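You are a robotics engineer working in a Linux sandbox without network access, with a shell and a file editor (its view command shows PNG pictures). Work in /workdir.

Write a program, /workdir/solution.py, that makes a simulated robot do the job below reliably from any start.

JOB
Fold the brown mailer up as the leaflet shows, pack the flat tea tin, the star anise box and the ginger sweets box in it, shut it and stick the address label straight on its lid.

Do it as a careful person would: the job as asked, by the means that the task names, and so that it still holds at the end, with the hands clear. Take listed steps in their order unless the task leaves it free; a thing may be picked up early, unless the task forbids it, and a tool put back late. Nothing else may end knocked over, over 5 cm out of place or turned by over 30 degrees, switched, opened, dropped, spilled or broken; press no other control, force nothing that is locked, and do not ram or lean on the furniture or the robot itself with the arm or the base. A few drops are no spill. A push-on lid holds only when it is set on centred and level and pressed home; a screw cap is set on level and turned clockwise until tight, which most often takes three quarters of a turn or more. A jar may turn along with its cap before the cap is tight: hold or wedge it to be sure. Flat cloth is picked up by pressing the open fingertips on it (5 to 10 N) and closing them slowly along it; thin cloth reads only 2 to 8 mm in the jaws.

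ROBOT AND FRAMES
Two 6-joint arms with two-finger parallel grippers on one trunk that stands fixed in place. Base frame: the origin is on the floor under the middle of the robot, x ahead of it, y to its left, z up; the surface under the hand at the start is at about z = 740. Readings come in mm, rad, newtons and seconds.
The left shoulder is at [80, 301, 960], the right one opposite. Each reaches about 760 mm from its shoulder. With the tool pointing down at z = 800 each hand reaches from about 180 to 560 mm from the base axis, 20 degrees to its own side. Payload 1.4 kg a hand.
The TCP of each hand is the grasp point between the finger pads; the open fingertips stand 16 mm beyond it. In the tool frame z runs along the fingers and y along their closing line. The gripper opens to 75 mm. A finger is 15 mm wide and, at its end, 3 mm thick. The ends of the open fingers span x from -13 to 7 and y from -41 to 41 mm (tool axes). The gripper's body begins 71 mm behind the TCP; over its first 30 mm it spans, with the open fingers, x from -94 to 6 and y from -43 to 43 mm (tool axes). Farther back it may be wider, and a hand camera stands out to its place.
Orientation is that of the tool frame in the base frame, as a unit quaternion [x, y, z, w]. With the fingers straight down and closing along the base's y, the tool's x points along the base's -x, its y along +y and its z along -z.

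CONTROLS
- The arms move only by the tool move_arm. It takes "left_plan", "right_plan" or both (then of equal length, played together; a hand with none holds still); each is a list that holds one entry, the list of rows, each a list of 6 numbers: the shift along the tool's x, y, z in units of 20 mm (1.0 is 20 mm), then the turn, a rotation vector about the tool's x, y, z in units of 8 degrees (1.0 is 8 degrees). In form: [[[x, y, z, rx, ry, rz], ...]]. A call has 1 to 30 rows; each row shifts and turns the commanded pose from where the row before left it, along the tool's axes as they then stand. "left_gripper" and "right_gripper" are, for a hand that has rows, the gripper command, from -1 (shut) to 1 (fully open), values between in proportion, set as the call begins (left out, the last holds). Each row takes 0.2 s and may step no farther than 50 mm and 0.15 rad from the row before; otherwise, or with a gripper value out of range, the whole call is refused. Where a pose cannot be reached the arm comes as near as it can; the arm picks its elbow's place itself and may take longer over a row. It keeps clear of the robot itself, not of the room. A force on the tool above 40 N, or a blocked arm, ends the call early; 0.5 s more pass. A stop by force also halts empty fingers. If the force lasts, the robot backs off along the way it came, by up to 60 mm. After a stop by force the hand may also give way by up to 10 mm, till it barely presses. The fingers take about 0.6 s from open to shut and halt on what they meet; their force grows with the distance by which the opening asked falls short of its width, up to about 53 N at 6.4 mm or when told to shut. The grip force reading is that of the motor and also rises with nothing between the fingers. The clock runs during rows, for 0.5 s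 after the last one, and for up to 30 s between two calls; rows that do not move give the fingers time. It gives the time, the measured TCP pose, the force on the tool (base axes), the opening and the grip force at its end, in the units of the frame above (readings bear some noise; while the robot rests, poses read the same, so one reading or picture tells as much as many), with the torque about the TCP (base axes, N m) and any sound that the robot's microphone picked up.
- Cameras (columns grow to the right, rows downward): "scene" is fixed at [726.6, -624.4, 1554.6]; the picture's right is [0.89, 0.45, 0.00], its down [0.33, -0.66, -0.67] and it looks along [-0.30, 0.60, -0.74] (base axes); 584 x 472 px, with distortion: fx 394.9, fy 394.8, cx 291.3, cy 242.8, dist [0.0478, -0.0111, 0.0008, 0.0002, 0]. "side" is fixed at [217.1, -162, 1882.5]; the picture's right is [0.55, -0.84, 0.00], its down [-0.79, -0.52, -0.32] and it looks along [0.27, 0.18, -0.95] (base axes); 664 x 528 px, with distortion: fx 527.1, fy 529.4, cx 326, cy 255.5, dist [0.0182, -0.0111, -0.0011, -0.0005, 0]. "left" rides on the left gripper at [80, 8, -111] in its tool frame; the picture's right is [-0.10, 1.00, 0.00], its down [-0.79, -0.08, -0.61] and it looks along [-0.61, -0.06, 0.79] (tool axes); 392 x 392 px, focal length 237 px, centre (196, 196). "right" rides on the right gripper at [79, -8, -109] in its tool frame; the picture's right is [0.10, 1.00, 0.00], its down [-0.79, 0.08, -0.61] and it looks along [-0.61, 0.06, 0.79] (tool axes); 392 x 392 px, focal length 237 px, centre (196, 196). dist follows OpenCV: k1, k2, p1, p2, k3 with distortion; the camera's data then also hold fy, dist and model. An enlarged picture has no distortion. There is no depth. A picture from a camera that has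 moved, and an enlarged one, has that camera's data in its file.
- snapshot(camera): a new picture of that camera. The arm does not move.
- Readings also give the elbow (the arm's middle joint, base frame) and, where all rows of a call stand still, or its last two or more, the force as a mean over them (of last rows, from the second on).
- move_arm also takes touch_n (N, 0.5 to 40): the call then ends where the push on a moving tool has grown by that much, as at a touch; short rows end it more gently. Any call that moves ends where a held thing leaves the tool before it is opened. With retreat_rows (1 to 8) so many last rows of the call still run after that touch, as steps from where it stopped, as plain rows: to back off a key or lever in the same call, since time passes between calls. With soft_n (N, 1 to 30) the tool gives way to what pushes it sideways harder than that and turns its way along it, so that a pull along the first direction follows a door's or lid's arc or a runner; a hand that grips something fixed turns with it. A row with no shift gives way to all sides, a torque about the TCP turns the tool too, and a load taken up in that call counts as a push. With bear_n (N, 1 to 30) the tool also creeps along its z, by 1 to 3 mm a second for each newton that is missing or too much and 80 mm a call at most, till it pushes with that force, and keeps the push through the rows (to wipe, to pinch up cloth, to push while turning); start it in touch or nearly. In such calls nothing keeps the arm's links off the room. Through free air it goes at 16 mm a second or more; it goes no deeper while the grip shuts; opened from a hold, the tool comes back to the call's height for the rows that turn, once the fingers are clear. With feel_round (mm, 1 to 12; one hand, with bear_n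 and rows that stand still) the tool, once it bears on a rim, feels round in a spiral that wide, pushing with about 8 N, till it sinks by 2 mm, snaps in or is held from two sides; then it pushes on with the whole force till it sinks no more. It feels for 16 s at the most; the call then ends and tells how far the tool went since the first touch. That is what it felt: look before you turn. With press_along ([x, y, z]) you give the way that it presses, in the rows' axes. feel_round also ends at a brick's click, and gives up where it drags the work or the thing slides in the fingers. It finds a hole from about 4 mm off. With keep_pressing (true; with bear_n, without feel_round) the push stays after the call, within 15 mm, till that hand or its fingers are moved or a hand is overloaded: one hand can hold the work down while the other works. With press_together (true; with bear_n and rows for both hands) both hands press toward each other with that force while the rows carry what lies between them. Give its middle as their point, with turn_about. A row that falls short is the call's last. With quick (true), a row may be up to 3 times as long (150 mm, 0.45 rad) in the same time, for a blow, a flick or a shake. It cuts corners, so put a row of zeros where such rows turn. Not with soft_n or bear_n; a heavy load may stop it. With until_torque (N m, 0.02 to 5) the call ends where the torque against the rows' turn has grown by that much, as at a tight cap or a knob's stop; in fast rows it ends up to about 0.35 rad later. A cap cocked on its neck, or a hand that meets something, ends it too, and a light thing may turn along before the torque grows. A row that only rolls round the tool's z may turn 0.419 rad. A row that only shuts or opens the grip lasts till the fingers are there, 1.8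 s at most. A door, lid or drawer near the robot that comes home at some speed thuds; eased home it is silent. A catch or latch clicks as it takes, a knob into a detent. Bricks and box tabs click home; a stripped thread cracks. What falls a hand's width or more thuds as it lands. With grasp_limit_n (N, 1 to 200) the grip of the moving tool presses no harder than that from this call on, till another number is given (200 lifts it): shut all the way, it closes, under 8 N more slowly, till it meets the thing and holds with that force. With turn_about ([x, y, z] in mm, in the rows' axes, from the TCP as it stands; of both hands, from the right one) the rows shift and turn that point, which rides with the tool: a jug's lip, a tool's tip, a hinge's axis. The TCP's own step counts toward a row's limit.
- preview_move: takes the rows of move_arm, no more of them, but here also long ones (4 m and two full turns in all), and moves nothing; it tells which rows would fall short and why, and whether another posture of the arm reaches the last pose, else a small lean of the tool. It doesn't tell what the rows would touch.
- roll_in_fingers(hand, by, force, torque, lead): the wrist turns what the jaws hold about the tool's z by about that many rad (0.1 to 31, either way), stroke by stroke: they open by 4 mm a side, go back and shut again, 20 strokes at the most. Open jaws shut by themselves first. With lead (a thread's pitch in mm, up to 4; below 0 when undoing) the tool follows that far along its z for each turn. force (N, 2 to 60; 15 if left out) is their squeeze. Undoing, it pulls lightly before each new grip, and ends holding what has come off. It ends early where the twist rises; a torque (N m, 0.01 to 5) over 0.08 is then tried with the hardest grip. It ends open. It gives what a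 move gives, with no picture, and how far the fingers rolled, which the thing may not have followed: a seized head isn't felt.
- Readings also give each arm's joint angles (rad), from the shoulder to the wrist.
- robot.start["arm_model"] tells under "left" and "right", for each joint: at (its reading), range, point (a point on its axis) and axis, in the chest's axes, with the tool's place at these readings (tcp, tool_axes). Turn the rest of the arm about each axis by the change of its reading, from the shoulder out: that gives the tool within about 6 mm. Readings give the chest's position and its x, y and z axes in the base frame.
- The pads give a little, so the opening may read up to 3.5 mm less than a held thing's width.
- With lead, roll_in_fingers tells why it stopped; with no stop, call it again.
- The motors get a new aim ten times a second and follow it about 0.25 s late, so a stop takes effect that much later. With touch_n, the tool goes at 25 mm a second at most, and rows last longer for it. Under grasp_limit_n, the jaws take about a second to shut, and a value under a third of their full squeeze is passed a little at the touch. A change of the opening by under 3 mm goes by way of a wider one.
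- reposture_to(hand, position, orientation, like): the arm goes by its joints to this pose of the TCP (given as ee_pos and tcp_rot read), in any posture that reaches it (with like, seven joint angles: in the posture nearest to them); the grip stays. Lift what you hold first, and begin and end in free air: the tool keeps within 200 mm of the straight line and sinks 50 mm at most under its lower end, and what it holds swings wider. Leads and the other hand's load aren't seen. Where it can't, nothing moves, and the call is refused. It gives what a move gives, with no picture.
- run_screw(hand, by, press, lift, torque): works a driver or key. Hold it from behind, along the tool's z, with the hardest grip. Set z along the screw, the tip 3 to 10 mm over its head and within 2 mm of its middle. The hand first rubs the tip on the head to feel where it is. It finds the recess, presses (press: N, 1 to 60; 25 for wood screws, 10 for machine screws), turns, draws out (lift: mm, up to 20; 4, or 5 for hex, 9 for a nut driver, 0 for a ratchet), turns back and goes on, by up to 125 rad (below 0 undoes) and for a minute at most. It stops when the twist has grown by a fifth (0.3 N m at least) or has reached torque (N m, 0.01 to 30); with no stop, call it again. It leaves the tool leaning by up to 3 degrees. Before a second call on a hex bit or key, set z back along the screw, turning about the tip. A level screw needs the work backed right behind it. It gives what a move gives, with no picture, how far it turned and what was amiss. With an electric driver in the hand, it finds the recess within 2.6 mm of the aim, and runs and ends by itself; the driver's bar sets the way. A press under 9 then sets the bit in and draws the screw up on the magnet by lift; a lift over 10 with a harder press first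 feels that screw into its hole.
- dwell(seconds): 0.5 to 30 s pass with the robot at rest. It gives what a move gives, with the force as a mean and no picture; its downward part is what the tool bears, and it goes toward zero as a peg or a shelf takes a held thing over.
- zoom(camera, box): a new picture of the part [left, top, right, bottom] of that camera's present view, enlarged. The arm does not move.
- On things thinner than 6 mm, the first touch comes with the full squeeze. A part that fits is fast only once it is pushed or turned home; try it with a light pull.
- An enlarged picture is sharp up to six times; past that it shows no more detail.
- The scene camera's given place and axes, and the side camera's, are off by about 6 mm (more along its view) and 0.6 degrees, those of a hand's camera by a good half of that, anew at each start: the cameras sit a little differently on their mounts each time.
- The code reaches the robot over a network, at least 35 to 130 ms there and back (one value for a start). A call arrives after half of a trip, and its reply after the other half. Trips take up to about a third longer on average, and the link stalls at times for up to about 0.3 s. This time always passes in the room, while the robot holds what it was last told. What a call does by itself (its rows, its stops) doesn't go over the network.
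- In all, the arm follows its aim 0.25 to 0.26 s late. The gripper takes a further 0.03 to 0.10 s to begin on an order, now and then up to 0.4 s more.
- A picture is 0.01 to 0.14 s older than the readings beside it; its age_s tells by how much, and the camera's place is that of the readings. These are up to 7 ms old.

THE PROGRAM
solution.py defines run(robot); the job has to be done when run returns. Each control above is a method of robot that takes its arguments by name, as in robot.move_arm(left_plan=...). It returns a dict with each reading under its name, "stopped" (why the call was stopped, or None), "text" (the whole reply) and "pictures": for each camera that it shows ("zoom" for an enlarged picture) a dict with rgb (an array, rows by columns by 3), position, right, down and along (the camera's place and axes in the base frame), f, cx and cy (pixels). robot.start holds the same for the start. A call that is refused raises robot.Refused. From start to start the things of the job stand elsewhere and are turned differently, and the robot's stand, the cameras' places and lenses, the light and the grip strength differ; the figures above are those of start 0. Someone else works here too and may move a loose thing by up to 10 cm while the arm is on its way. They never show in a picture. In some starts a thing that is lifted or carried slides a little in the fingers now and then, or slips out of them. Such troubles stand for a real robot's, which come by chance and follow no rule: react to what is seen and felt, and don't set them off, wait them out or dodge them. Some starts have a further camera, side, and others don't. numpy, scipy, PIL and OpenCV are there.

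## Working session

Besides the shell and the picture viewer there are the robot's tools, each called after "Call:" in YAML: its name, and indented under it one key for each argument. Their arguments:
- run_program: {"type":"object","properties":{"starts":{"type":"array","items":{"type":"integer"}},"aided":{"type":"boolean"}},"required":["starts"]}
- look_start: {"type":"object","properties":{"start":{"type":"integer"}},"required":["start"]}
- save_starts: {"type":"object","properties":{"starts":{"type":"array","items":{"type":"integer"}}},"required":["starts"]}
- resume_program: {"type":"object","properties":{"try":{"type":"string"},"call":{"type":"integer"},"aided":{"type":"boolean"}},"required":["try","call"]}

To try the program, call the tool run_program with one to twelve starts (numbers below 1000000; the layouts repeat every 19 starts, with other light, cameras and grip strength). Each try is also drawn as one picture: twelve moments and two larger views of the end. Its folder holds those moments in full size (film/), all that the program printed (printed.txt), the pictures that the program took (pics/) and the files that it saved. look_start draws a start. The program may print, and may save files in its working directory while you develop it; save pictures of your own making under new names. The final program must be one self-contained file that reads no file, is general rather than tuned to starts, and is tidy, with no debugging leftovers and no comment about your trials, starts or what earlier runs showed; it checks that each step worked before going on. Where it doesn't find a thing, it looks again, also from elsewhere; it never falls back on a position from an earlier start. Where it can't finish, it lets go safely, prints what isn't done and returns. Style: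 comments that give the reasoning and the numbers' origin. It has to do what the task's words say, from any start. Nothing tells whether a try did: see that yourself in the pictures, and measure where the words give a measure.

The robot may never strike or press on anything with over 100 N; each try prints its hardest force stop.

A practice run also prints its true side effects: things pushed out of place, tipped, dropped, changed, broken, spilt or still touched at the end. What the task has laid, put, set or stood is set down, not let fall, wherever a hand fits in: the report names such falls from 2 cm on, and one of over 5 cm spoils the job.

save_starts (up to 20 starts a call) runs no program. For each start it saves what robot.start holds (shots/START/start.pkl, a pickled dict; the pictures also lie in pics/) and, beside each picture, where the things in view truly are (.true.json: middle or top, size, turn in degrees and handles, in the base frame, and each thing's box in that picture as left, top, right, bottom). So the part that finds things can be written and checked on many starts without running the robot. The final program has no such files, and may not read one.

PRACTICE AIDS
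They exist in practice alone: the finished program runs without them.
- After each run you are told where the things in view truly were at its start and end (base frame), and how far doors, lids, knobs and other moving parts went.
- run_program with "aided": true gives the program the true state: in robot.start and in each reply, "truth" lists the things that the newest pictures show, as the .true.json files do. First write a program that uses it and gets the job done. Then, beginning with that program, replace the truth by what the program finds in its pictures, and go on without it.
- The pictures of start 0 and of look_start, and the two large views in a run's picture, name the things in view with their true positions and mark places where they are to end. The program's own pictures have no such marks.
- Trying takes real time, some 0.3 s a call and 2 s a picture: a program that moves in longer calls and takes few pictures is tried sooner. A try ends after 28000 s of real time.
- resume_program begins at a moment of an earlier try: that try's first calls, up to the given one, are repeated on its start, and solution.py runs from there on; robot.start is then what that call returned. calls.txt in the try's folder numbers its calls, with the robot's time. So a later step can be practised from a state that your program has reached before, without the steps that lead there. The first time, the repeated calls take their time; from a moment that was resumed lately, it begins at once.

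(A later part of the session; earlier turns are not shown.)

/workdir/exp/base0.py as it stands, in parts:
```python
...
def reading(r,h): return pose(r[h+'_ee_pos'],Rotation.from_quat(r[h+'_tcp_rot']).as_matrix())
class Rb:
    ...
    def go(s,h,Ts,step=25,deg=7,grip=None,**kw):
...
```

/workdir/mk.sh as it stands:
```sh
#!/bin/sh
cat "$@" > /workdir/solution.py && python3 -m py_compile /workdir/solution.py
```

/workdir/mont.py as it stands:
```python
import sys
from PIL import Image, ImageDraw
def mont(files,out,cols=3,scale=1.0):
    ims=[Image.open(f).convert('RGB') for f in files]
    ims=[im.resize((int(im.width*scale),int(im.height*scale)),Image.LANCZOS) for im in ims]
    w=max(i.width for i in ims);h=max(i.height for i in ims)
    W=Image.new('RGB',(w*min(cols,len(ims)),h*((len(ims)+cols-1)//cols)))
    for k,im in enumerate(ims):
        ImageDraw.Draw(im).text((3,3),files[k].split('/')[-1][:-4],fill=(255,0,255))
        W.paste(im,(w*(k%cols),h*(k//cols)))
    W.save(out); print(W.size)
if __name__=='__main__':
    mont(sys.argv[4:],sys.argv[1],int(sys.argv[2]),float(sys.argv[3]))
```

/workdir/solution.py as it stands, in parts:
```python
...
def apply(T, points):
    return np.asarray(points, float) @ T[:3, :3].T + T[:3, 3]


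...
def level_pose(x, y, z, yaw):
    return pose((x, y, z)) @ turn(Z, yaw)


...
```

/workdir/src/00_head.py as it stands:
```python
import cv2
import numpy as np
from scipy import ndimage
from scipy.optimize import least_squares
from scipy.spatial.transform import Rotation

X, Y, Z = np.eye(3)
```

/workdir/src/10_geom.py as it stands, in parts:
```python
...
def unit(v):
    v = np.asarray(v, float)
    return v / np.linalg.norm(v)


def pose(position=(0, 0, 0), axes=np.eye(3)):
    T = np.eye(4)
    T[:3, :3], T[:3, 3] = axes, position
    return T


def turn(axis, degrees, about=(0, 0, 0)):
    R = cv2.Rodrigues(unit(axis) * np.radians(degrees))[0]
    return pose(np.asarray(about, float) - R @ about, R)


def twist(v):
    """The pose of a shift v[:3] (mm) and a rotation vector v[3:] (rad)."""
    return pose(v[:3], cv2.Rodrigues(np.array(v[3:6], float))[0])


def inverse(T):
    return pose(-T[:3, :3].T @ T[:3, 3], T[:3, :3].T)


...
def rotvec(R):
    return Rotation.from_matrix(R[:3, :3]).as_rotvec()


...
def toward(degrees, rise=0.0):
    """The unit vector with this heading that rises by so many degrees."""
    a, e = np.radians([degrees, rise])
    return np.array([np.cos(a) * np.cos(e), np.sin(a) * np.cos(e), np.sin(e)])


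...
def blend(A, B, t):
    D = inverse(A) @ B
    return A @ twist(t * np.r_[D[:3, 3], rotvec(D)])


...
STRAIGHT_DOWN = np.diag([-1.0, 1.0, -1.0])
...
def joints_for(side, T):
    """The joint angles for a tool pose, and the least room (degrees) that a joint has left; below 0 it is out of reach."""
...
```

```bash
cd /workdir; d=$(ls -d runs/* | tail -1); cat $d/printed.txt; python3 mont.py v/a.png 3 0.9 $(ls $d/pics/*.png | grep -v 000_ | tail -6)
```

```text
[[-0.004, 0.863, 0.506, 300.5], [0.001, 0.506, -0.863, -50.7], [-1.0, -0.003, -0.003, 1149.7], [0.0, 0.0, 0.0, 1.0]] 75.0
[[-0.002, 0.862, 0.506, 300.4], [-0.004, 0.506, -0.862, -51.7], [-1.0, -0.004, 0.002, 1150.7], [0.0, 0.0, 0.0, 1.0]] 0.0
[[0.867, 0.004, 0.498, 301.1], [0.498, 0.002, -0.867, -49.2], [-0.004, 1.0, 0.0, 1151.0], [0.0, 0.0, 0.0, 1.0]] 0.0
[[0.865, 0.002, 0.501, 300.4], [0.501, -0.002, -0.865, -49.8], [-0.001, 1.0, -0.003, 1150.7], [0.0, 0.0, 0.0, 1.0]] 74.5
[[-0.865, 0.003, 0.501, 300.5], [-0.501, 0.007, -0.865, -50.2], [-0.006, -1.0, -0.004, 1151.2], [0.0, 0.0, 0.0, 1.0]] 74.5
(1791, 942)
```

View /workdir/v/a.png

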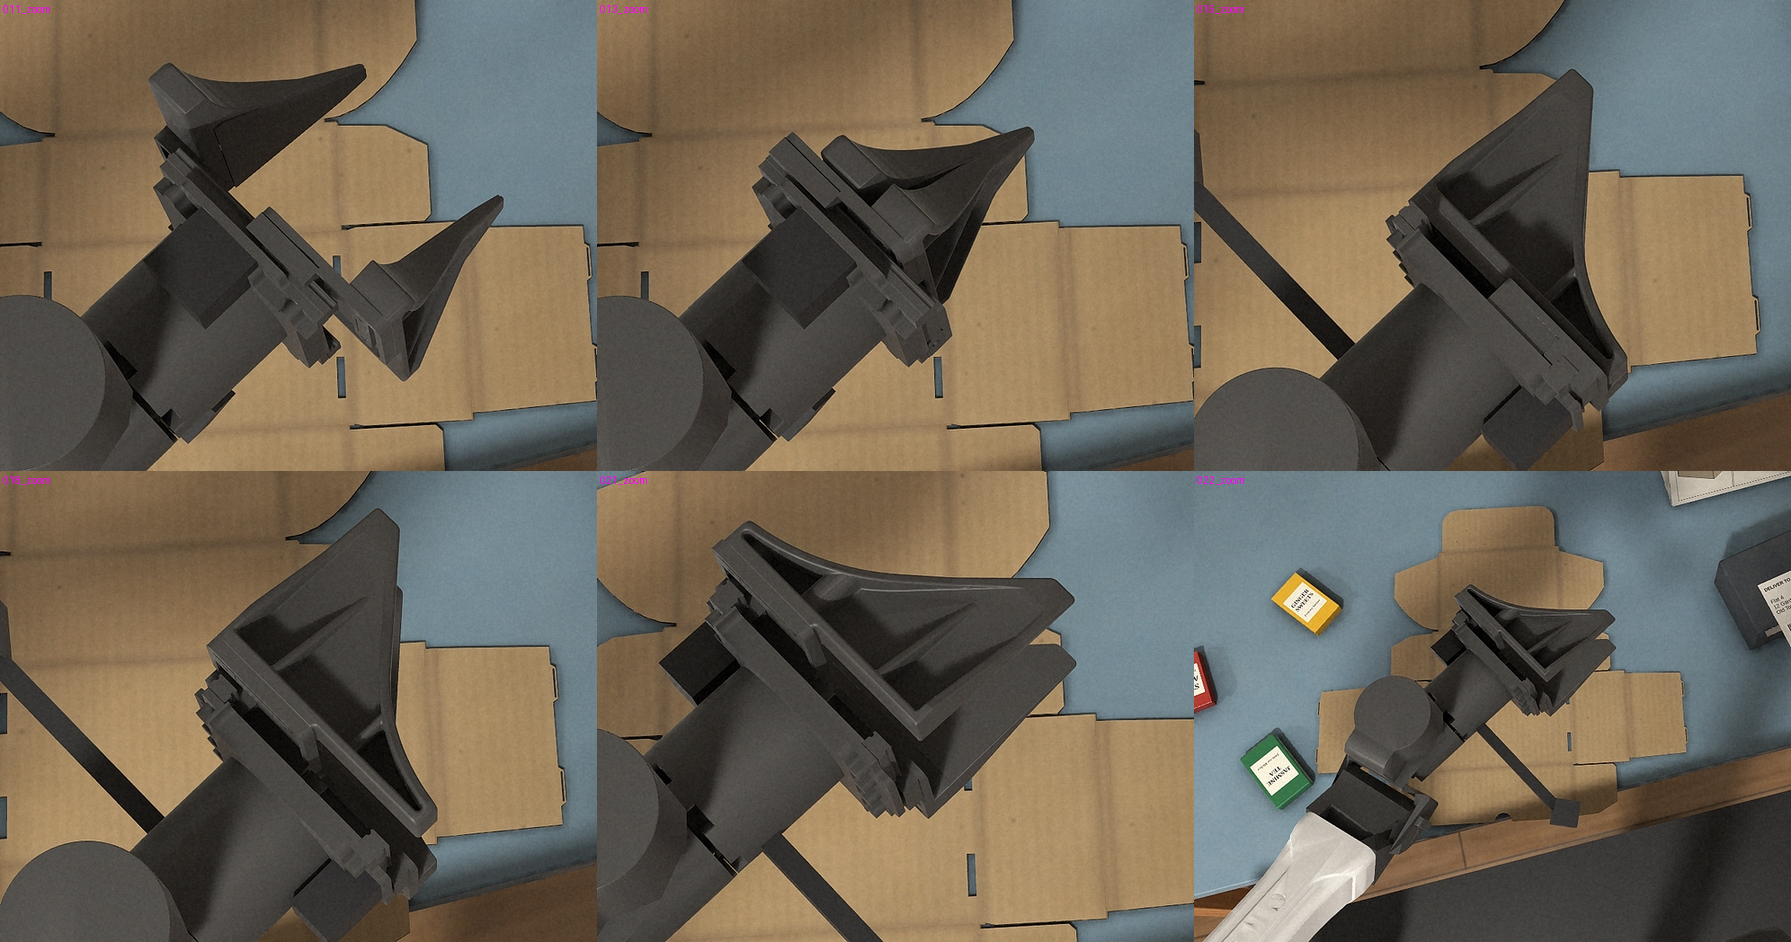

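```bash
cd /workdir && cat > rect2.py <<'E'
import json,numpy as np,cv2
from solution import *
def cam(f):
    c=json.load(open(f+'.json')); c['rgb']=cv2.imread(f+'.png'); return c
def K(c): return np.array([[c['f'],0,c['cx']],[0,c['f'],c['cy']],[0,0,1]])
d='runs/004_start5/pics/'
B=level_pose(351,77,743,-101); S=3
out=np.zeros((480*S,520*S,3),np.uint8)
O=apply(B,[-260,330,0])
for k in [int(f[:3]) for f in sorted(__import__('os').listdir(d)) if f.endswith('zoom.png')][:5]:
    c=cam(d+f'{k:03d}_zoom'); R=np.array([c['right'],c['down'],c['along']])
    H=K(c)@R@np.c_[B[:3,0]/S,-B[:3,1]/S,O-c['position']]
    w=cv2.warpPerspective(c['rgb'],H,out.shape[1::-1],flags=cv2.WARP_INVERSE_MAP|cv2.INTER_CUBIC)
    m=cv2.erode(cv2.warpPerspective(np.ones(c['rgb'].shape[:2],np.uint8),H,out.shape[1::-1],flags=cv2.WARP_INVERSE_MAP),np.ones((7,7)))
    out[m>0]=w[m>0]
cv2.imwrite('v/blank.png',out)
E
python3 rect2.py
```

```text
(no output)
```

View /workdir/v/blank.png

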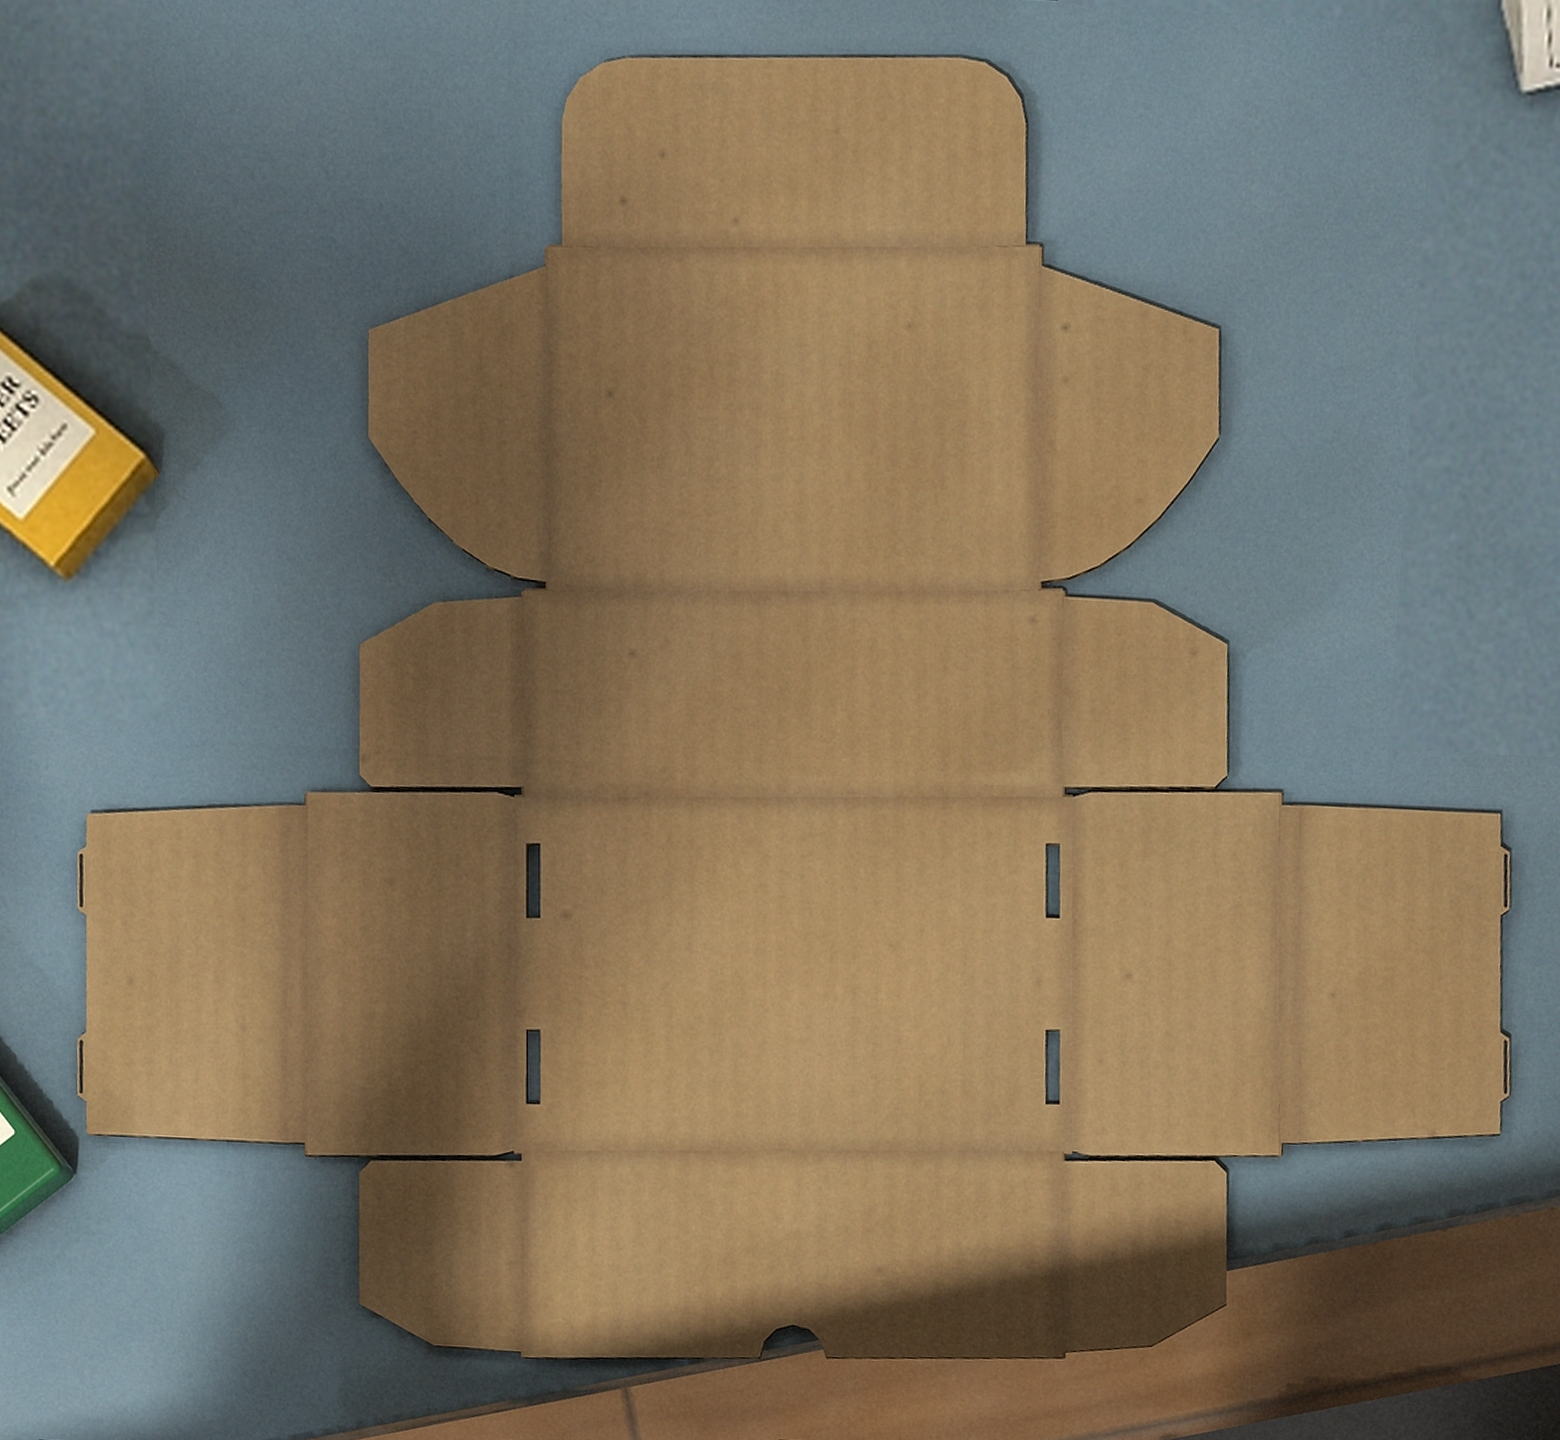

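```bash
cd /workdir && cat > src/20_mailer.py <<'E'


# ---------------------------------------------------------------- the mailer
# Its frame: the origin lies on the table under the middle of the floor panel, x runs to the right wall,
# y to the back wall. Outlines and creases are measured on an enlarged picture of the flat blank.

TABLE_Z = 740.0
CARD = 2.8


def both_halves(half):
    return half + [(-x, y) for x, y in half[::-1] if x]


def cut_blank():
    """Each panel by name: its parent, a point on its crease, the crease's axis and its outline."""
    panels = {
        "floor": (None, None, None, both_halves([(93.3, -59.1), (93.3, 59.1)])),
        "front": ("floor", (0, -59.1), -X, both_halves(
            [(0, -117), (5.5, -118.5), (9.5, -122.5), (11, -127.9), (90.5, -127.9), (90.5, -59.1)])),
        "back": ("floor", (0, 59.1), X, both_halves([(90.5, 59.1), (90.5, 128.3)])),
        "lid": ("back", (0, 128.3), X, both_halves([(82.7, 128.3), (82.7, 242.8)])),
        "flap": ("lid", (0, 242.8), X, both_halves(
            [(77.3, 242.8), (77.3, 283.5), (75.6, 291.9), (70.9, 299.1), (63.7, 303.8), (55.3, 305.5)])),
    }
    ear = [(90.5, 62.3), (141, 62.3), (144.5, 65.7), (144.5, 110.2), (120, 123.9), (90.5, 126)]
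    for s, side in ((1, "right"), (-1, "left")):
        for name, parent, crease, outline in (
                ("front ear", "front", 90.0, [(x, -y) for x, y in ear[::-1]]),
                ("back ear", "back", 90.0, ear),
                ("wall", "floor", 93.3, [(93.3, -60.5), (162.5, -60.5), (162.5, 60.5), (93.3, 60.5)]),
                ("rim", side + " wall", 162.5, [(162.5, -56.5), (169.1, -56.3), (169.1, 56.3), (162.5, 56.5)]),
                ("liner", side + " rim", 169.1, [(169.1, -56.3), (235.7, -53.7), (235.7, 53.7), (169.1, 56.3)]),
                ("wing", "lid", 81.4, [(82.7, 130.6), (92, 132), (102, 136), (112, 142.5), (121.5, 151.5),
                                       (131, 163), (141.7, 179.5), (141.7, 215.3), (82.7, 236.3)])):
            panels[side + " " + name] = (parent, (s * crease, 0), -s * Y, [(s * x, y) for x, y in outline[::s]])
    return panels


PANELS = cut_blank()


def folded(angles):
    """For each panel the move from its place in the flat blank to its place at these crease angles."""
    moves = {"floor": np.eye(4)}
    for name, (parent, crease, axis, _) in PANELS.items():
        if parent:
            moves[name] = moves[parent] @ turn(axis, angles.get(name, 0.0), (*crease, CARD / 2))
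    return moves


def cut_edges(spacing=4.0):
    """Points along the flat blank's cut edge, on its upper face, and their outward normals."""
    outlines = [np.array(p[3], np.float32) for p in PANELS.values()]
    points, normals = [], []
    for outline in outlines:
        for a, b in zip(outline, np.roll(outline, -1, 0)):
            n = int(round(np.linalg.norm(b - a) / spacing))
            outward = unit([b[1] - a[1], a[0] - b[0]])
            for t in (np.arange(n) + 0.5) / max(n, 1):
                p = a + t * (b - a)
                if all(cv2.pointPolygonTest(o, tuple(p + d * outward), False) < 0 for o in outlines for d in (1, 8)):
                    points.append((*p, CARD))
                    normals.append((*outward, 0))
    points, normals = np.array(points), np.array(normals)
    at_tab = (abs(points[:, 0]) > 235) & (abs(abs(points[:, 1]) - 31) < 14)
    return points[~at_tab], normals[~at_tab]


BLANK_EDGE = cut_edges()
E
cat > exp/e2.py <<'E'
CAM={'left':pose([80,8,-111],np.array([[-.1,.995,0],[-.79,-.08,-.61],[-.605,-.06,.794]]).T),'right':pose([79,-8,-109],np.array([[.1,.995,0],[-.79,.08,-.61],[-.605,.06,.794]]).T)}
def plan(B,h,T0,n=22):
    rng=np.random.default_rng(1); out=[]
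    P=apply(B,BLANK_EDGE[0])
    while len(out)<n:
        p=np.r_[B[:2,3]+rng.uniform(-170,170,2),rng.uniform(790,920)]
        T=pose(p)@turn(toward(rng.uniform(0,360)),rng.uniform(0,60))@turn(Z,rng.uniform(-150,150))@pose(axes=STRAIGHT_DOWN)
        if joints_for(h,T)[1]<5: continue
        c=apply(inverse(T@CAM[h]),P); u=c[:,:2]/c[:,2:]*237
        vis=(c[:,2]>0)&(abs(u[:,0])<190)&(u[:,1]>-190)&(u[:,1]<0)
        if vis.sum()<130 or np.linalg.svd(u[vis]-u[vis].mean(0))[1][1]/np.sqrt(vis.sum())<45: continue
        path=[blend(T0,T,t) for t in np.linspace(0.1,1,10)]
        if min(joints_for(h,A)[1] for A in path)<2 or min(apply(A,[[80,0,-110],[-94,40,-70],[-94,-40,-70],[0,40,16],[0,-40,16]])[:,2].min() for A in path)<775: continue
        out.append(T);T0=T
    return out
def run(robot):
    b=Rb(robot); D=pose(axes=STRAIGHT_DOWN)
    home={'right':level_pose(230,-400,950,0)@D,'left':level_pose(230,450,950,0)@D}
    for h in home: b.go(h,home[h])
    t=robot.start['truth'][0]; B=level_pose(*t['centre'][:2],740,t['yaw'])
    data=[]
    for h in home:
        Ts=plan(B,h,home[h])
        for T in Ts:
            r=b.go(h,T,step=45,deg=8.4); r=b.go(h,T); s=robot.snapshot(camera=h); data.append((h,r,s))
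        b.go(h,pose([0,0,50])@Ts[-1]);b.go(h,home[h])
    print([k for k in s])
    pickle.dump((robot.start,data),open('cal.pkl','wb'))
E
./mk.sh src/00_head.py src/10_geom.py src/20_mailer.py exp/base0.py exp/e2.py; time python3 -c "
from solution import *
print(len(BLANK_EDGE[0]));print(len(plan(level_pose(430,-9,740,-54),'left',level_pose(230,450,950,0)@pose(axes=STRAIGHT_DOWN))))"
```

```text
428
22
real	0m0.548s
user	0m0.863s
sys	0m0.036s
```

Call:
run_program:
  starts: [5,14,1]
  aided: true

```text
start 5: the program ran to its end; ended at 159 s after 138 calls; force stops 0; side effects: none; picture: runs/005_start5/film.png
truly, at the start (base frame, mm): brown mailer middle [351.0, 77.0, 741.0], turned -101.0 degrees; flat tea tin middle [357.0, 367.0, 748.0], turned 117.0 degrees; brown mailer inside top [355.0, 76.0, 743.0], turned -101.0 degrees; star anise box middle [500.0, 462.0, 748.0], turned 99.0 degrees; ginger sweets box middle [573.0, 297.0, 748.0], turned -51.0 degrees; address label middle [387.0, -320.0, 815.0], turned -79.0 degrees; brown mailer right front ear middle [238.0, -20.0, 741.0], turned to -0.0 degrees (shut 90.0, open 0.0); brown mailer left inner wall middle [390.0, 276.0, 741.0], turned to 0.0 degrees (shut 90.0, open 0.0); brown mailer right outer wall middle [327.0, -49.0, 741.0], turned to -0.0 degrees (shut 90.0, open 0.0); brown mailer right wall top middle [319.0, -86.0, 741.0], turned to 0.0 degrees (shut 90.0, open 0.0); brown mailer left wall top middle [383.0, 239.0, 741.0], turned to 0.0 degrees (shut 90.0, open 0.0); brown mailer front wall middle [259.0, 94.0, 741.0], turned to 0.0 degrees (shut 90.0, open 0.0); brown mailer right inner wall middle [312.0, -123.0, 741.0], turned to 0.0 degrees (shut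 90.0, open 0.0); brown mailer left outer wall middle [375.0, 202.0, 741.0], turned to -0.0 degrees (shut 90.0, open 0.0); brown mailer left front ear middle [283.0, 208.0, 741.0], turned to -0.0 degrees (shut 90.0, open 0.0); brown mailer right back ear middle [419.0, -55.0, 741.0], turned to 0.0 degrees (shut 90.0, open 0.0)
truly, at the end (base frame, mm): brown mailer middle [351.0, 77.0, 741.0], turned -101.0 degrees; flat tea tin middle [357.0, 367.0, 748.0], turned 117.0 degrees; brown mailer inside top [355.0, 76.0, 743.0], turned -101.0 degrees; star anise box middle [500.0, 462.0, 748.0], turned 99.0 degrees; ginger sweets box middle [573.0, 297.0, 748.0], turned -51.0 degrees; address label middle [387.0, -320.0, 815.0], turned -79.0 degrees; brown mailer left front ear middle [283.0, 208.0, 741.0], turned to -0.0 degrees (shut 90.0, open 0.0); brown mailer front wall middle [259.0, 94.0, 741.0], turned to 0.0 degrees (shut 90.0, open 0.0); brown mailer left outer wall middle [375.0, 202.0, 741.0], turned to -0.0 degrees (shut 90.0, open 0.0); brown mailer left wall top middle [383.0, 239.0, 741.0], turned to 0.0 degrees (shut 90.0, open 0.0); brown mailer left inner wall middle [390.0, 276.0, 741.0], turned to 0.0 degrees (shut 90.0, open 0.0); brown mailer right front ear middle [238.0, -20.0, 741.0], turned to -0.0 degrees (shut 90.0, open 0.0); brown mailer left back ear middle [464.0, 173.0, 741.0], turned to 0.0 degrees (shut 90.0, open 0.0); label feeder middle [425.0, -313.0, 777.0], turned -79.0 degrees; brown mailer back wall middle [443.0, 59.0, 741.0], turned to -0.0 degrees (shut 90.0, open 0.0); brown mailer right outer wall middle [327.0, -49.0, 741.0], turned to -0.0 degrees (shut 90.0, open 0.0)
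truly, parts that move: brown mailer right front ear turns from 90 (shut) to 0 (open) degrees: -0 at the start, -0 to -0 on the way, -0 at the end; brown mailer left inner wall turns from 90 (shut) to 0 (open) degrees: 0 at the start, 0 to 0 on the way, 0 at the end; brown mailer right outer wall turns from 90 (shut) to 0 (open) degrees: -0 at the start, -0 to -0 on the way, -0 at the end; brown mailer right wall top turns from 90 (shut) to 0 (open) degrees: 0 at the start, 0 to 0 on the way, 0 at the end; brown mailer left wall top turns from 90 (shut) to 0 (open) degrees: 0 at the start, 0 to 0 on the way, 0 at the end; brown mailer front wall turns from 90 (shut) to 0 (open) degrees: 0 at the start, 0 to 0 on the way, 0 at the end; brown mailer right inner wall turns from 90 (shut) to 0 (open) degrees: 0 at the start, 0 to 0 on the way, 0 at the end; brown mailer left outer wall turns from 90 (shut) to 0 (open) degrees: -0 at the start, -0 to -0 on the way, -0 at the end
["right hand out of reach, approached as far as the arm can: row 7 (row 7: the arm would meet the robot's body; short by 26.0 mm and 0.07 rad)"]
["right hand out of reach, approached as far as the arm can: row 1 (row 1: the arm would meet the robot's body; short by 14.0 mm and 0.017 rad)"]
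["right hand out of reach, approached as far as the arm can: row 3 (row 3: the arm would meet the robot's body; short by 24.0 mm and 0.14 rad)"]
["right hand out of reach, approached as far as the arm can: row 1 (row 1: the arm would meet the robot's body; short by 19.0 mm and 0.122 rad)"]
["right hand out of reach, approached as far as the arm can: row 9 (row 9: the arm would meet the robot's body; short by 5.0 mm and 0.017 rad)"]
["right hand out of reach, approached as far as the arm can: row 1 (row 1: the arm would meet the robot's body; short by 10.0 mm and 0.035 rad)"]
["left hand out of reach, approached as far as the arm can: row 4 (row 4: the arm would meet the robot's body; short by 39.0 mm and 0.087 rad)"]
["left hand out of reach, approached as far as the arm can: row 1 (row 1: the arm would meet the robot's body; short by 23.0 mm and 0.052 rad)"]
["left hand out of reach, approached as far as the arm can: row 18 (row 18: the arm would meet the robot's body; short by 2.0 mm and 0.14 rad)"]
["left hand out of reach, approached as far as the arm can: row 1 (row 1: the arm would meet the robot's body; short by 2.0 mm and 0.105 rad)"]
["left hand out of reach, approached as far as the arm can: row 12 (row 12: the arm would meet the robot's body; short by 2.0 mm and 0.087 rad)"]
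["left hand out of reach, approached as far as the arm can: row 1 (row 1: the arm would meet the robot's body; short by 3.0 mm and 0.122 rad)"]
["left hand out of reach, approached as far as the arm can: row 1 (row 1: the arm would meet the robot's body; short by 9.0 mm and 0.122 rad)"]
["left hand out of reach, approached as far as the arm can: row 1 (row 1: the arm would meet the robot's body; short by 23.0 mm and 0.07 rad)"]
['stopped', 'text', 'taken', 'truth', 'pictures']

start 14: the program ran to its end; ended at 168 s after 138 calls; force stops 0; side effects: none; picture: runs/005_start14/film.png
truly, at the start (base frame, mm): brown mailer middle [430.0, -9.0, 741.0], turned -54.0 degrees; flat tea tin middle [415.0, 314.0, 748.0], turned 75.0 degrees; brown mailer inside top [434.0, -6.0, 743.0], turned -54.0 degrees; star anise box middle [641.0, 397.0, 748.0], turned 110.0 degrees; ginger sweets box middle [612.0, 283.0, 748.0], turned -71.0 degrees; address label middle [379.0, -316.0, 815.0], turned -55.0 degrees; brown mailer left front ear middle [288.0, 32.0, 741.0], turned to -0.0 degrees (shut 90.0, open 0.0); brown mailer front wall middle [355.0, -63.0, 741.0], turned to 0.0 degrees (shut 90.0, open 0.0); brown mailer left outer wall middle [355.0, 95.0, 741.0], turned to -0.0 degrees (shut 90.0, open 0.0); brown mailer right front ear middle [424.0, -157.0, 741.0], turned to -0.0 degrees (shut 90.0, open 0.0); brown mailer left wall top middle [333.0, 126.0, 741.0], turned to -0.0 degrees (shut 90.0, open 0.0); brown mailer left inner wall middle [311.0, 156.0, 741.0], turned to -0.0 degrees (shut 90.0, open 0.0); label feeder middle [410.0, -294.0, 777.0], turned -55.0 degrees; brown mailer right outer wall middle [505.0, -112.0, 741.0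], turned to -0.0 degrees (shut 90.0, open 0.0); brown mailer left back ear middle [437.0, 140.0, 741.0], turned to 0.0 degrees (shut 90.0, open 0.0); brown mailer back wall middle [506.0, 46.0, 741.0], turned to -0.0 degrees (shut 90.0, open 0.0)
truly, at the end (base frame, mm): brown mailer middle [430.0, -9.0, 741.0], turned -54.0 degrees; flat tea tin middle [415.0, 314.0, 748.0], turned 75.0 degrees; brown mailer inside top [434.0, -6.0, 743.0], turned -54.0 degrees; star anise box middle [641.0, 397.0, 748.0], turned 110.0 degrees; ginger sweets box middle [612.0, 283.0, 748.0], turned -71.0 degrees; address label middle [379.0, -316.0, 815.0], turned -55.0 degrees; label feeder middle [410.0, -294.0, 777.0], turned -55.0 degrees; brown mailer left inner wall middle [311.0, 156.0, 741.0], turned to -0.0 degrees (shut 90.0, open 0.0); brown mailer right front ear middle [424.0, -157.0, 741.0], turned to -0.0 degrees (shut 90.0, open 0.0); brown mailer left wall top middle [333.0, 126.0, 741.0], turned to -0.0 degrees (shut 90.0, open 0.0); brown mailer front wall middle [355.0, -63.0, 741.0], turned to 0.0 degrees (shut 90.0, open 0.0); brown mailer left back ear middle [437.0, 140.0, 741.0], turned to 0.0 degrees (shut 90.0, open 0.0); brown mailer left outer wall middle [355.0, 95.0, 741.0], turned to -0.0 degrees (shut 90.0, open 0.0); brown mailer left lid wing middle [518.0, 187.0, 741.0], turned to 0.0 degrees (shut 90.0, open 0.0); brown mailer right inner wall middle [550.0, -173.0, 741.0], turned to 0.0 degrees (shut 90.0, open 0.0); brown mailer right wall top middle [528.0, -143.0, 741.0], turned to 0.0 degrees (shut 90.0, open 0.0)
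truly, parts that move: brown mailer left front ear turns from 90 (shut) to 0 (open) degrees: -0 at the start, -0 to -0 on the way, -0 at the end; brown mailer front wall turns from 90 (shut) to 0 (open) degrees: 0 at the start, 0 to 0 on the way, 0 at the end; brown mailer left outer wall turns from 90 (shut) to 0 (open) degrees: -0 at the start, -0 to -0 on the way, -0 at the end; brown mailer right front ear turns from 90 (shut) to 0 (open) degrees: -0 at the start, -0 to -0 on the way, -0 at the end; brown mailer left wall top turns from 90 (shut) to 0 (open) degrees: -0 at the start, -0 to -0 on the way, -0 at the end; brown mailer left inner wall turns from 90 (shut) to 0 (open) degrees: -0 at the start, -0 to -0 on the way, -0 at the end; brown mailer right outer wall turns from 90 (shut) to 0 (open) degrees: -0 at the start, -0 to -0 on the way, -0 at the end; brown mailer left back ear turns from 90 (shut) to 0 (open) degrees: 0 at the start, 0 to 0 on the way, 0 at the end
['stopped', 'text', 'taken', 'truth', 'pictures']

start 1: the program ran to its end; ended at 169 s after 138 calls; force stops 0; side effects: none; picture: runs/005_start1/film.png
truly, at the start (base frame, mm): brown mailer middle [340.0, 54.0, 741.0], turned -105.0 degrees; flat tea tin middle [249.0, 297.0, 748.0], turned 73.0 degrees; brown mailer inside top [344.0, 53.0, 743.0], turned -105.0 degrees; star anise box middle [394.0, 399.0, 748.0], turned 59.0 degrees; ginger sweets box middle [534.0, 285.0, 748.0], turned 117.0 degrees; address label middle [298.0, -366.0, 815.0], turned -94.0 degrees; brown mailer right outer wall middle [307.0, -69.0, 741.0], turned to -0.0 degrees (shut 90.0, open 0.0); brown mailer right front ear middle [221.0, -35.0, 741.0], turned to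 -0.0 degrees (shut 90.0, open 0.0); brown mailer right wall top middle [297.0, -106.0, 741.0], turned to 0.0 degrees (shut 90.0, open 0.0); brown mailer left inner wall middle [392.0, 251.0, 741.0], turned to 0.0 degrees (shut 90.0, open 0.0); brown mailer right inner wall middle [288.0, -142.0, 741.0], turned to 0.0 degrees (shut 90.0, open 0.0); brown mailer left wall top middle [382.0, 215.0, 741.0], turned to 0.0 degrees (shut 90.0, open 0.0); brown mailer left outer wall middle [372.0, 178.0, 741.0], turned to -0.0 degrees (shut 90.0, open 0.0); brown mailer front wall middle [250.0, 78.0, 741.0], turned to 0.0 degrees (shut 90.0, open 0.0); brown mailer right back ear middle [399.0, -82.0, 741.0], turned to 0.0 degrees (shut 90.0, open 0.0); brown mailer left front ear middle [280.0, 190.0, 741.0], turned to -0.0 degrees (shut 90.0, open 0.0)
truly, at the end (base frame, mm): brown mailer middle [340.0, 54.0, 741.0], turned -105.0 degrees; flat tea tin middle [249.0, 297.0, 748.0], turned 73.0 degrees; brown mailer inside top [344.0, 53.0, 743.0], turned -105.0 degrees; star anise box middle [394.0, 399.0, 748.0], turned 59.0 degrees; ginger sweets box middle [534.0, 285.0, 748.0], turned 117.0 degrees; address label middle [298.0, -366.0, 815.0], turned -94.0 degrees; label feeder middle [336.0, -369.0, 777.0], turned -94.0 degrees; brown mailer left inner wall middle [392.0, 251.0, 741.0], turned to 0.0 degrees (shut 90.0, open 0.0); brown mailer left front ear middle [280.0, 190.0, 741.0], turned to -0.0 degrees (shut 90.0, open 0.0); brown mailer right inner wall middle [288.0, -142.0, 741.0], turned to 0.0 degrees (shut 90.0, open 0.0); brown mailer left wall top middle [382.0, 215.0, 741.0], turned to 0.0 degrees (shut 90.0, open 0.0); brown mailer left outer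 wall middle [372.0, 178.0, 741.0], turned to -0.0 degrees (shut 90.0, open 0.0); brown mailer right wall top middle [297.0, -106.0, 741.0], turned to 0.0 degrees (shut 90.0, open 0.0); brown mailer right outer wall middle [307.0, -69.0, 741.0], turned to -0.0 degrees (shut 90.0, open 0.0); brown mailer right back ear middle [399.0, -82.0, 741.0], turned to 0.0 degrees (shut 90.0, open 0.0); brown mailer front wall middle [250.0, 78.0, 741.0], turned to 0.0 degrees (shut 90.0, open 0.0)
truly, parts that move: brown mailer right outer wall turns from 90 (shut) to 0 (open) degrees: -0 at the start, -0 to -0 on the way, -0 at the end; brown mailer right front ear turns from 90 (shut) to 0 (open) degrees: -0 at the start, -0 to -0 on the way, -0 at the end; brown mailer right wall top turns from 90 (shut) to 0 (open) degrees: 0 at the start, 0 to 0 on the way, 0 at the end; brown mailer left inner wall turns from 90 (shut) to 0 (open) degrees: 0 at the start, 0 to 0 on the way, 0 at the end; brown mailer right inner wall turns from 90 (shut) to 0 (open) degrees: 0 at the start, 0 to 0 on the way, 0 at the end; brown mailer left wall top turns from 90 (shut) to 0 (open) degrees: 0 at the start, 0 to 0 on the way, 0 at the end; brown mailer left outer wall turns from 90 (shut) to 0 (open) degrees: -0 at the start, -0 to -0 on the way, -0 at the end; brown mailer front wall turns from 90 (shut) to 0 (open) degrees: 0 at the start, 0 to 0 on the way, 0 at the end
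["right hand out of reach, approached as far as the arm can: row 7 (row 7: the arm would meet the robot's body; short by 32.0 mm and 0.07 rad)"]
["right hand out of reach, approached as far as the arm can: row 1 (row 1: the arm would meet the robot's body; short by 18.0 mm and 0.035 rad)"]
["right hand out of reach, approached as far as the arm can: row 12 (row 12: the arm would meet the robot's body; short by 15.0 mm and 0.122 rad)"]
["right hand out of reach, approached as far as the arm can: row 1 (row 1: the arm would meet the robot's body; short by 6.0 mm and 0.07 rad)"]
["left hand out of reach, approached as far as the arm can: row 4 (row 4: the arm would meet the robot's body; short by 31.0 mm and 0.07 rad)"]
["left hand out of reach, approached as far as the arm can: row 1 (row 1: the arm would meet the robot's body; short by 24.0 mm and 0.052 rad)"]
["left hand out of reach, approached as far as the arm can: row 17 (row 17: the arm would meet the robot's body; short by 1.0 mm and 0.07 rad)"]
["left hand out of reach, approached as far as the arm can: row 1 (row 1: the arm would meet the robot's body; short by 2.0 mm and 0.105 rad)"]
["left hand out of reach, approached as far as the arm can: row 1 (row 1: the arm would meet the robot's body; short by 9.0 mm and 0.07 rad)"]
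["left hand out of reach, approached as far as the arm can: row 1 (row 1: the arm would meet the robot's body; short by 17.0 mm and 0.122 rad)"]
["left hand out of reach, approached as far as the arm can: row 1 (row 1: the arm would meet the robot's body; short by 9.0 mm and 0.122 rad)"]
["left hand out of reach, approached as far as the arm can: row 1 (row 1: the arm would meet the robot's body; short by 5.0 mm and 0.087 rad)"]
['stopped', 'text', 'taken', 'truth', 'pictures']
```

```bash
cd /workdir; ls runs/*/ | grep -c pkl
```

```text
3
```

```bash
cd /workdir && cat > src/30_vision.py <<'E'


# ---------------------------------------------------------------- pictures

class View:
    """A picture without lens distortion, and the pose of its camera (x right, y down, z ahead)."""

    def __init__(self, picture):
        self.K = np.array([[picture["f"], 0, picture["cx"] - 0.5],
                           [0, picture.get("fy", picture["f"]), picture["cy"] - 0.5], [0, 0, 1.0]])
        self.rgb = np.asarray(picture["rgb"], np.float32)
        if picture.get("dist") is not None:
            self.rgb = cv2.undistort(self.rgb, self.K, np.array(picture["dist"], float))
        axes = np.c_[picture["right"], picture["down"], picture["along"]]
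        self.given = pose(picture["position"], Rotation.from_matrix(axes).as_matrix())
        self.camera = self.given

    def project(self, points, camera=None):
        local = apply(inverse(self.camera if camera is None else camera), points)
        return (local / np.maximum(local[..., 2:], 1.0))[..., :2] * np.diag(self.K)[:2] + self.K[:2, 2]

    def rays(self, pixels):
        pixels = np.asarray(pixels, float)
        local = np.concatenate([(pixels - self.K[:2, 2]) / np.diag(self.K)[:2], np.ones_like(pixels[..., :1])], -1)
        return local @ self.camera[:3, :3].T

    def on_level(self, pixels, z):
        rays = self.rays(pixels)
        return self.camera[:3, 3] + rays * (z - self.camera[2, 3]) / rays[..., 2:]

    def sample(self, pixels):
        """The colours at a 2-D array of pixels; black outside the picture."""
        return cv2.remap(self.rgb, np.clip(pixels, -9, 9999).astype(np.float32), None, cv2.INTER_LINEAR)


def warmth(rgb):
    """Red over blue as a logarithm: about 0.55 on the card and -0.3 on the table, in light and in shadow."""
    return np.log((rgb[..., 0] + 4) / (rgb[..., 2] + 4))


def card_on_table(view, points, normals, camera, reach):
    """Seek the step from card to table across each model edge point, up to reach pixels off.

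    Returns the pixels found, the edges' normals in the picture and which of them are clear steps.
    """
    at = view.project(points, camera)
    along = view.project(points + np.cross(Z, normals), camera) - at
    across = np.c_[along[:, 1], -along[:, 0]] / (np.linalg.norm(along, axis=1, keepdims=True) + 1e-9)
    across *= np.sign(np.sum(across * (view.project(points + normals, camera) - at), 1, keepdims=True))
    pad = 10
    offsets = np.arange(-2 * reach - pad, 2 * reach + pad + 1) * 0.5
    rgb = view.sample(at[:, None] + across[:, None] * offsets[:, None])
    warm = warmth(ndimage.uniform_filter1d(rgb, 3, axis=1))
    inner, outer = warm[:, :-2 * pad], warm[:, 2 * pad:]
    # Red less most of blue is near zero both on the table and on the card's dark cut face.
    brown = rgb[..., 0] - 0.8 * rgb[..., 2]
    fall = -ndimage.gaussian_filter1d(brown, 1.5, axis=1, order=1)
    score = np.where((inner > 0.22) & (outer < 0.05) & (inner - outer > 0.45), fall[:, pad:-pad], 0)
    best = pad + np.argmax(score * (1 - 0.3 * abs(offsets[pad:-pad]) / reach), 1)
    a, b, c = (fall[np.arange(len(at)), best + k] for k in (-1, 0, 1))
    found = (score.max(1) > 1) & (b >= a) & (b >= c)
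    shift = offsets[best] + 0.25 * (c - a) / np.maximum(2 * b - a - c, 1e-6)
    return at + across * np.where(found, shift, 0)[:, None], across, found
E
cat > cal1.py <<'E'
exec(''.join(open(f'src/{f}.py').read() for f in ['00_head','10_geom','20_mailer','30_vision'])+open('exp/base0.py').read())
import sys
np.set_printoptions(suppress=True,precision=2,linewidth=200)
NAMES={'front wall':'front','back wall':'back','lid':'lid','tuck flap':'flap'}
for s in('left','right'): NAMES.update({s+' outer wall':s+' wall',s+' wall top':s+' rim',s+' inner wall':s+' liner',s+' lid wing':s+' wing',s+' front ear':s+' front ear',s+' back ear':s+' back ear'})
def fitcam(v,cam):
    P,N=BLANK_EDGE
    for reach in (30,20,10,5,3,2):
        px,ac,ok=card_on_table(v,P,N,cam,reach)
        c0=cam
        f=lambda x:np.r_[np.sum((v.project(P[ok],c0@twist(x))-px[ok])*ac[ok],1),x*[1,1,1,100,100,100]*(0.02*reach)]
        r=least_squares(f,np.zeros(6),loss='cauchy',f_scale=reach/5,x_scale=[1,1,1,.005,.005,.005]); cam=c0@twist(r.x)
    e=r.fun[:-6]; g=abs(e)<1
    return cam,(P[ok][g],px[ok][g],ac[ok][g]),e[g].std()
if __name__=='__main__':
  out={}
  for st in (5,14,1):
    start,data=pickle.load(open(f'runs/005_start{st}/cal.pkl','rb'))
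    t=start['truth'][0]; B=level_pose(*t['centre'][:2],740,t['yaw'])
    for h,r,s in data:
        v=View(s['pictures'][h]); cam,obs,sd=fitcam(v,inverse(B)@v.given)
        T=reading(r,h); M=inverse(T)@v.given; Tt=B@cam@inverse(M)
        out.setdefault(st,[]).append((h,T,M,B@cam,obs,v.K,B,r))
        if st==14: print(h,len(obs[0]),round(sd,2),np.degrees(joints_for(h,T)[0]).round(),Tt[:3,3]-T[:3,3],np.degrees(rotvec(Tt@inverse(T))),M[:3,3].round(1))
  pickle.dump(out,open('cal_out.pkl','wb'))
E
python3 cal1.py | awk 'NR%2'
```

```text
right 189 0.14 [ 45.  37.  76.  60.   5. -50.] [ 2.92  6.53 -4.23] [ 1.17 -2.19  1.69] [  81.    -8.7 -111. ]
right 152 0.13 [  48.   29.  116.    4.    6. -108.] [-0.92  2.96 -0.47] [ 0.68 -2.39  1.68] [  80.7   -8.7 -111.6]
right 168 0.12 [  60.   47.   77.   46.  -15. -100.] [ 1.48  3.43 -3.32] [ 0.93 -1.15  1.49] [  80.8   -8.9 -111.3]
right 123 0.18 [ 46.  40.  76.  60. -12. -17.] [0.6  7.26 0.87] [ 1.05 -1.04  1.89] [  81.5   -7.7 -111.3]
right 246 0.1 [ 28.  22. 100.  49.  10.  -9.] [ 4.3   7.73 -2.49] [ 0.86 -2.84  1.63] [  81.5   -8.3 -111.2]
right 225 0.11 [ 45.   6. 141.  -6. -11. -69.] [2.32 3.1  3.94] [ 0.25 -2.24  1.31] [  80.8   -8.2 -111.7]
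right 177 0.13 [22. 50. 52. 75. 13. 16.] [ 4.29  7.36 -4.01] [ 0.78 -2.87  1.42] [  81.3   -7.5 -111.3]
right 264 0.11 [ 70.  45.  70.  71. -40. -47.] [ 0.58  9.95 -6.05] [ 1.08 -0.43  1.15] [  81.2   -8.2 -111.5]
right 31 0.17 [  7.  37. 105.  20.  47.  33.] [3.99 4.16 6.34] [-0.09 -3.69  1.44] [  80.8   -7.5 -111.6]
right 159 0.1 [  53.   34.   93.   13.  -27. -101.] [-1.79  2.62  1.76] [ 0.03 -1.44  1.59] [  80.5   -8.4 -111.8]
right 137 0.11 [ 28.  13. 133.  -5.  29. -24.] [3.64 5.16 3.06] [ 0.36 -3.48  1.01] [  81.2   -7.9 -111.8]
left 190 0.08 [-43.  38.  74.  73.   7.  38.] [-0.36 -0.58  2.47] [-0.72  1.46  4.32] [  80.9    8.2 -109.7]
left 178 0.12 [-50.  43.  98.  35.  42. -41.] [-5.08  8.2  -5.72] [-1.86  1.39  3.17] [  80.9    7.1 -110.1]
left 238 0.11 [-64.  46.  76.  60.  39.  38.] [-2.24  4.83 -5.83] [-1.3   1.36  3.46] [  81.4    7.9 -110.3]
left 174 0.13 [-23.  17. 129.  -6. -18. -95.] [-6.91  9.22 -4.1 ] [-1.95  3.75  1.74] [  81.1    7.1 -110.6]
left 163 0.13 [-21.  46.  59.  78. -17. -83.] [-4.52  5.77  3.79] [-0.8   2.75  4.01] [  81.5    7.6 -110.4]
left 290 0.11 [-50.  -8. 146.   4.  13.  70.] [-2.27  4.44  1.17] [-1.54  2.77  1.8 ] [  81.     8.9 -110.2]
left 205 0.1 [-54.  17. 123.  27.  31.  62.] [-2.41  2.51 -0.89] [-1.6   1.74  2.76] [  81.2    8.7 -110. ]
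left 162 0.13 [-46.   6. 130.  31.  19. -52.] [-7.42  6.36 -1.56] [-1.36  2.27  3.31] [  81.2    7.  -110.1]
left 203 0.12 [-37.  16. 112.  35.   3.  64.] [-0.67  2.43  4.08] [-1.43  2.24  3.2 ] [  80.7    8.8 -110.1]
left 237 0.11 [-55.  66.  21.  85.  14.  71.] [ 1.21  3.54 -1.34] [-0.56  2.09  3.56] [  80.9    8.8 -109.9]
left 150 0.11 [-18.  52.  57.  67. -24. -81.] [-4.51  8.81  4.3 ] [-1.02  3.36  3.69] [  81.3    7.5 -110.4]
numpy/_core/_methods.py:222: RuntimeWarning: Degrees of freedom <= 0 for slice
  ret = _var(a, axis=axis, dtype=dtype, out=out, ddof=ddof,
numpy/_core/_methods.py:180: RuntimeWarning: invalid value encountered in divide
  arrmean = um.true_divide(arrmean, div, out=arrmean,
numpy/_core/_methods.py:214: RuntimeWarning: invalid value encountered in scalar divide
  ret = ret.dtype.type(ret / rcount)
```

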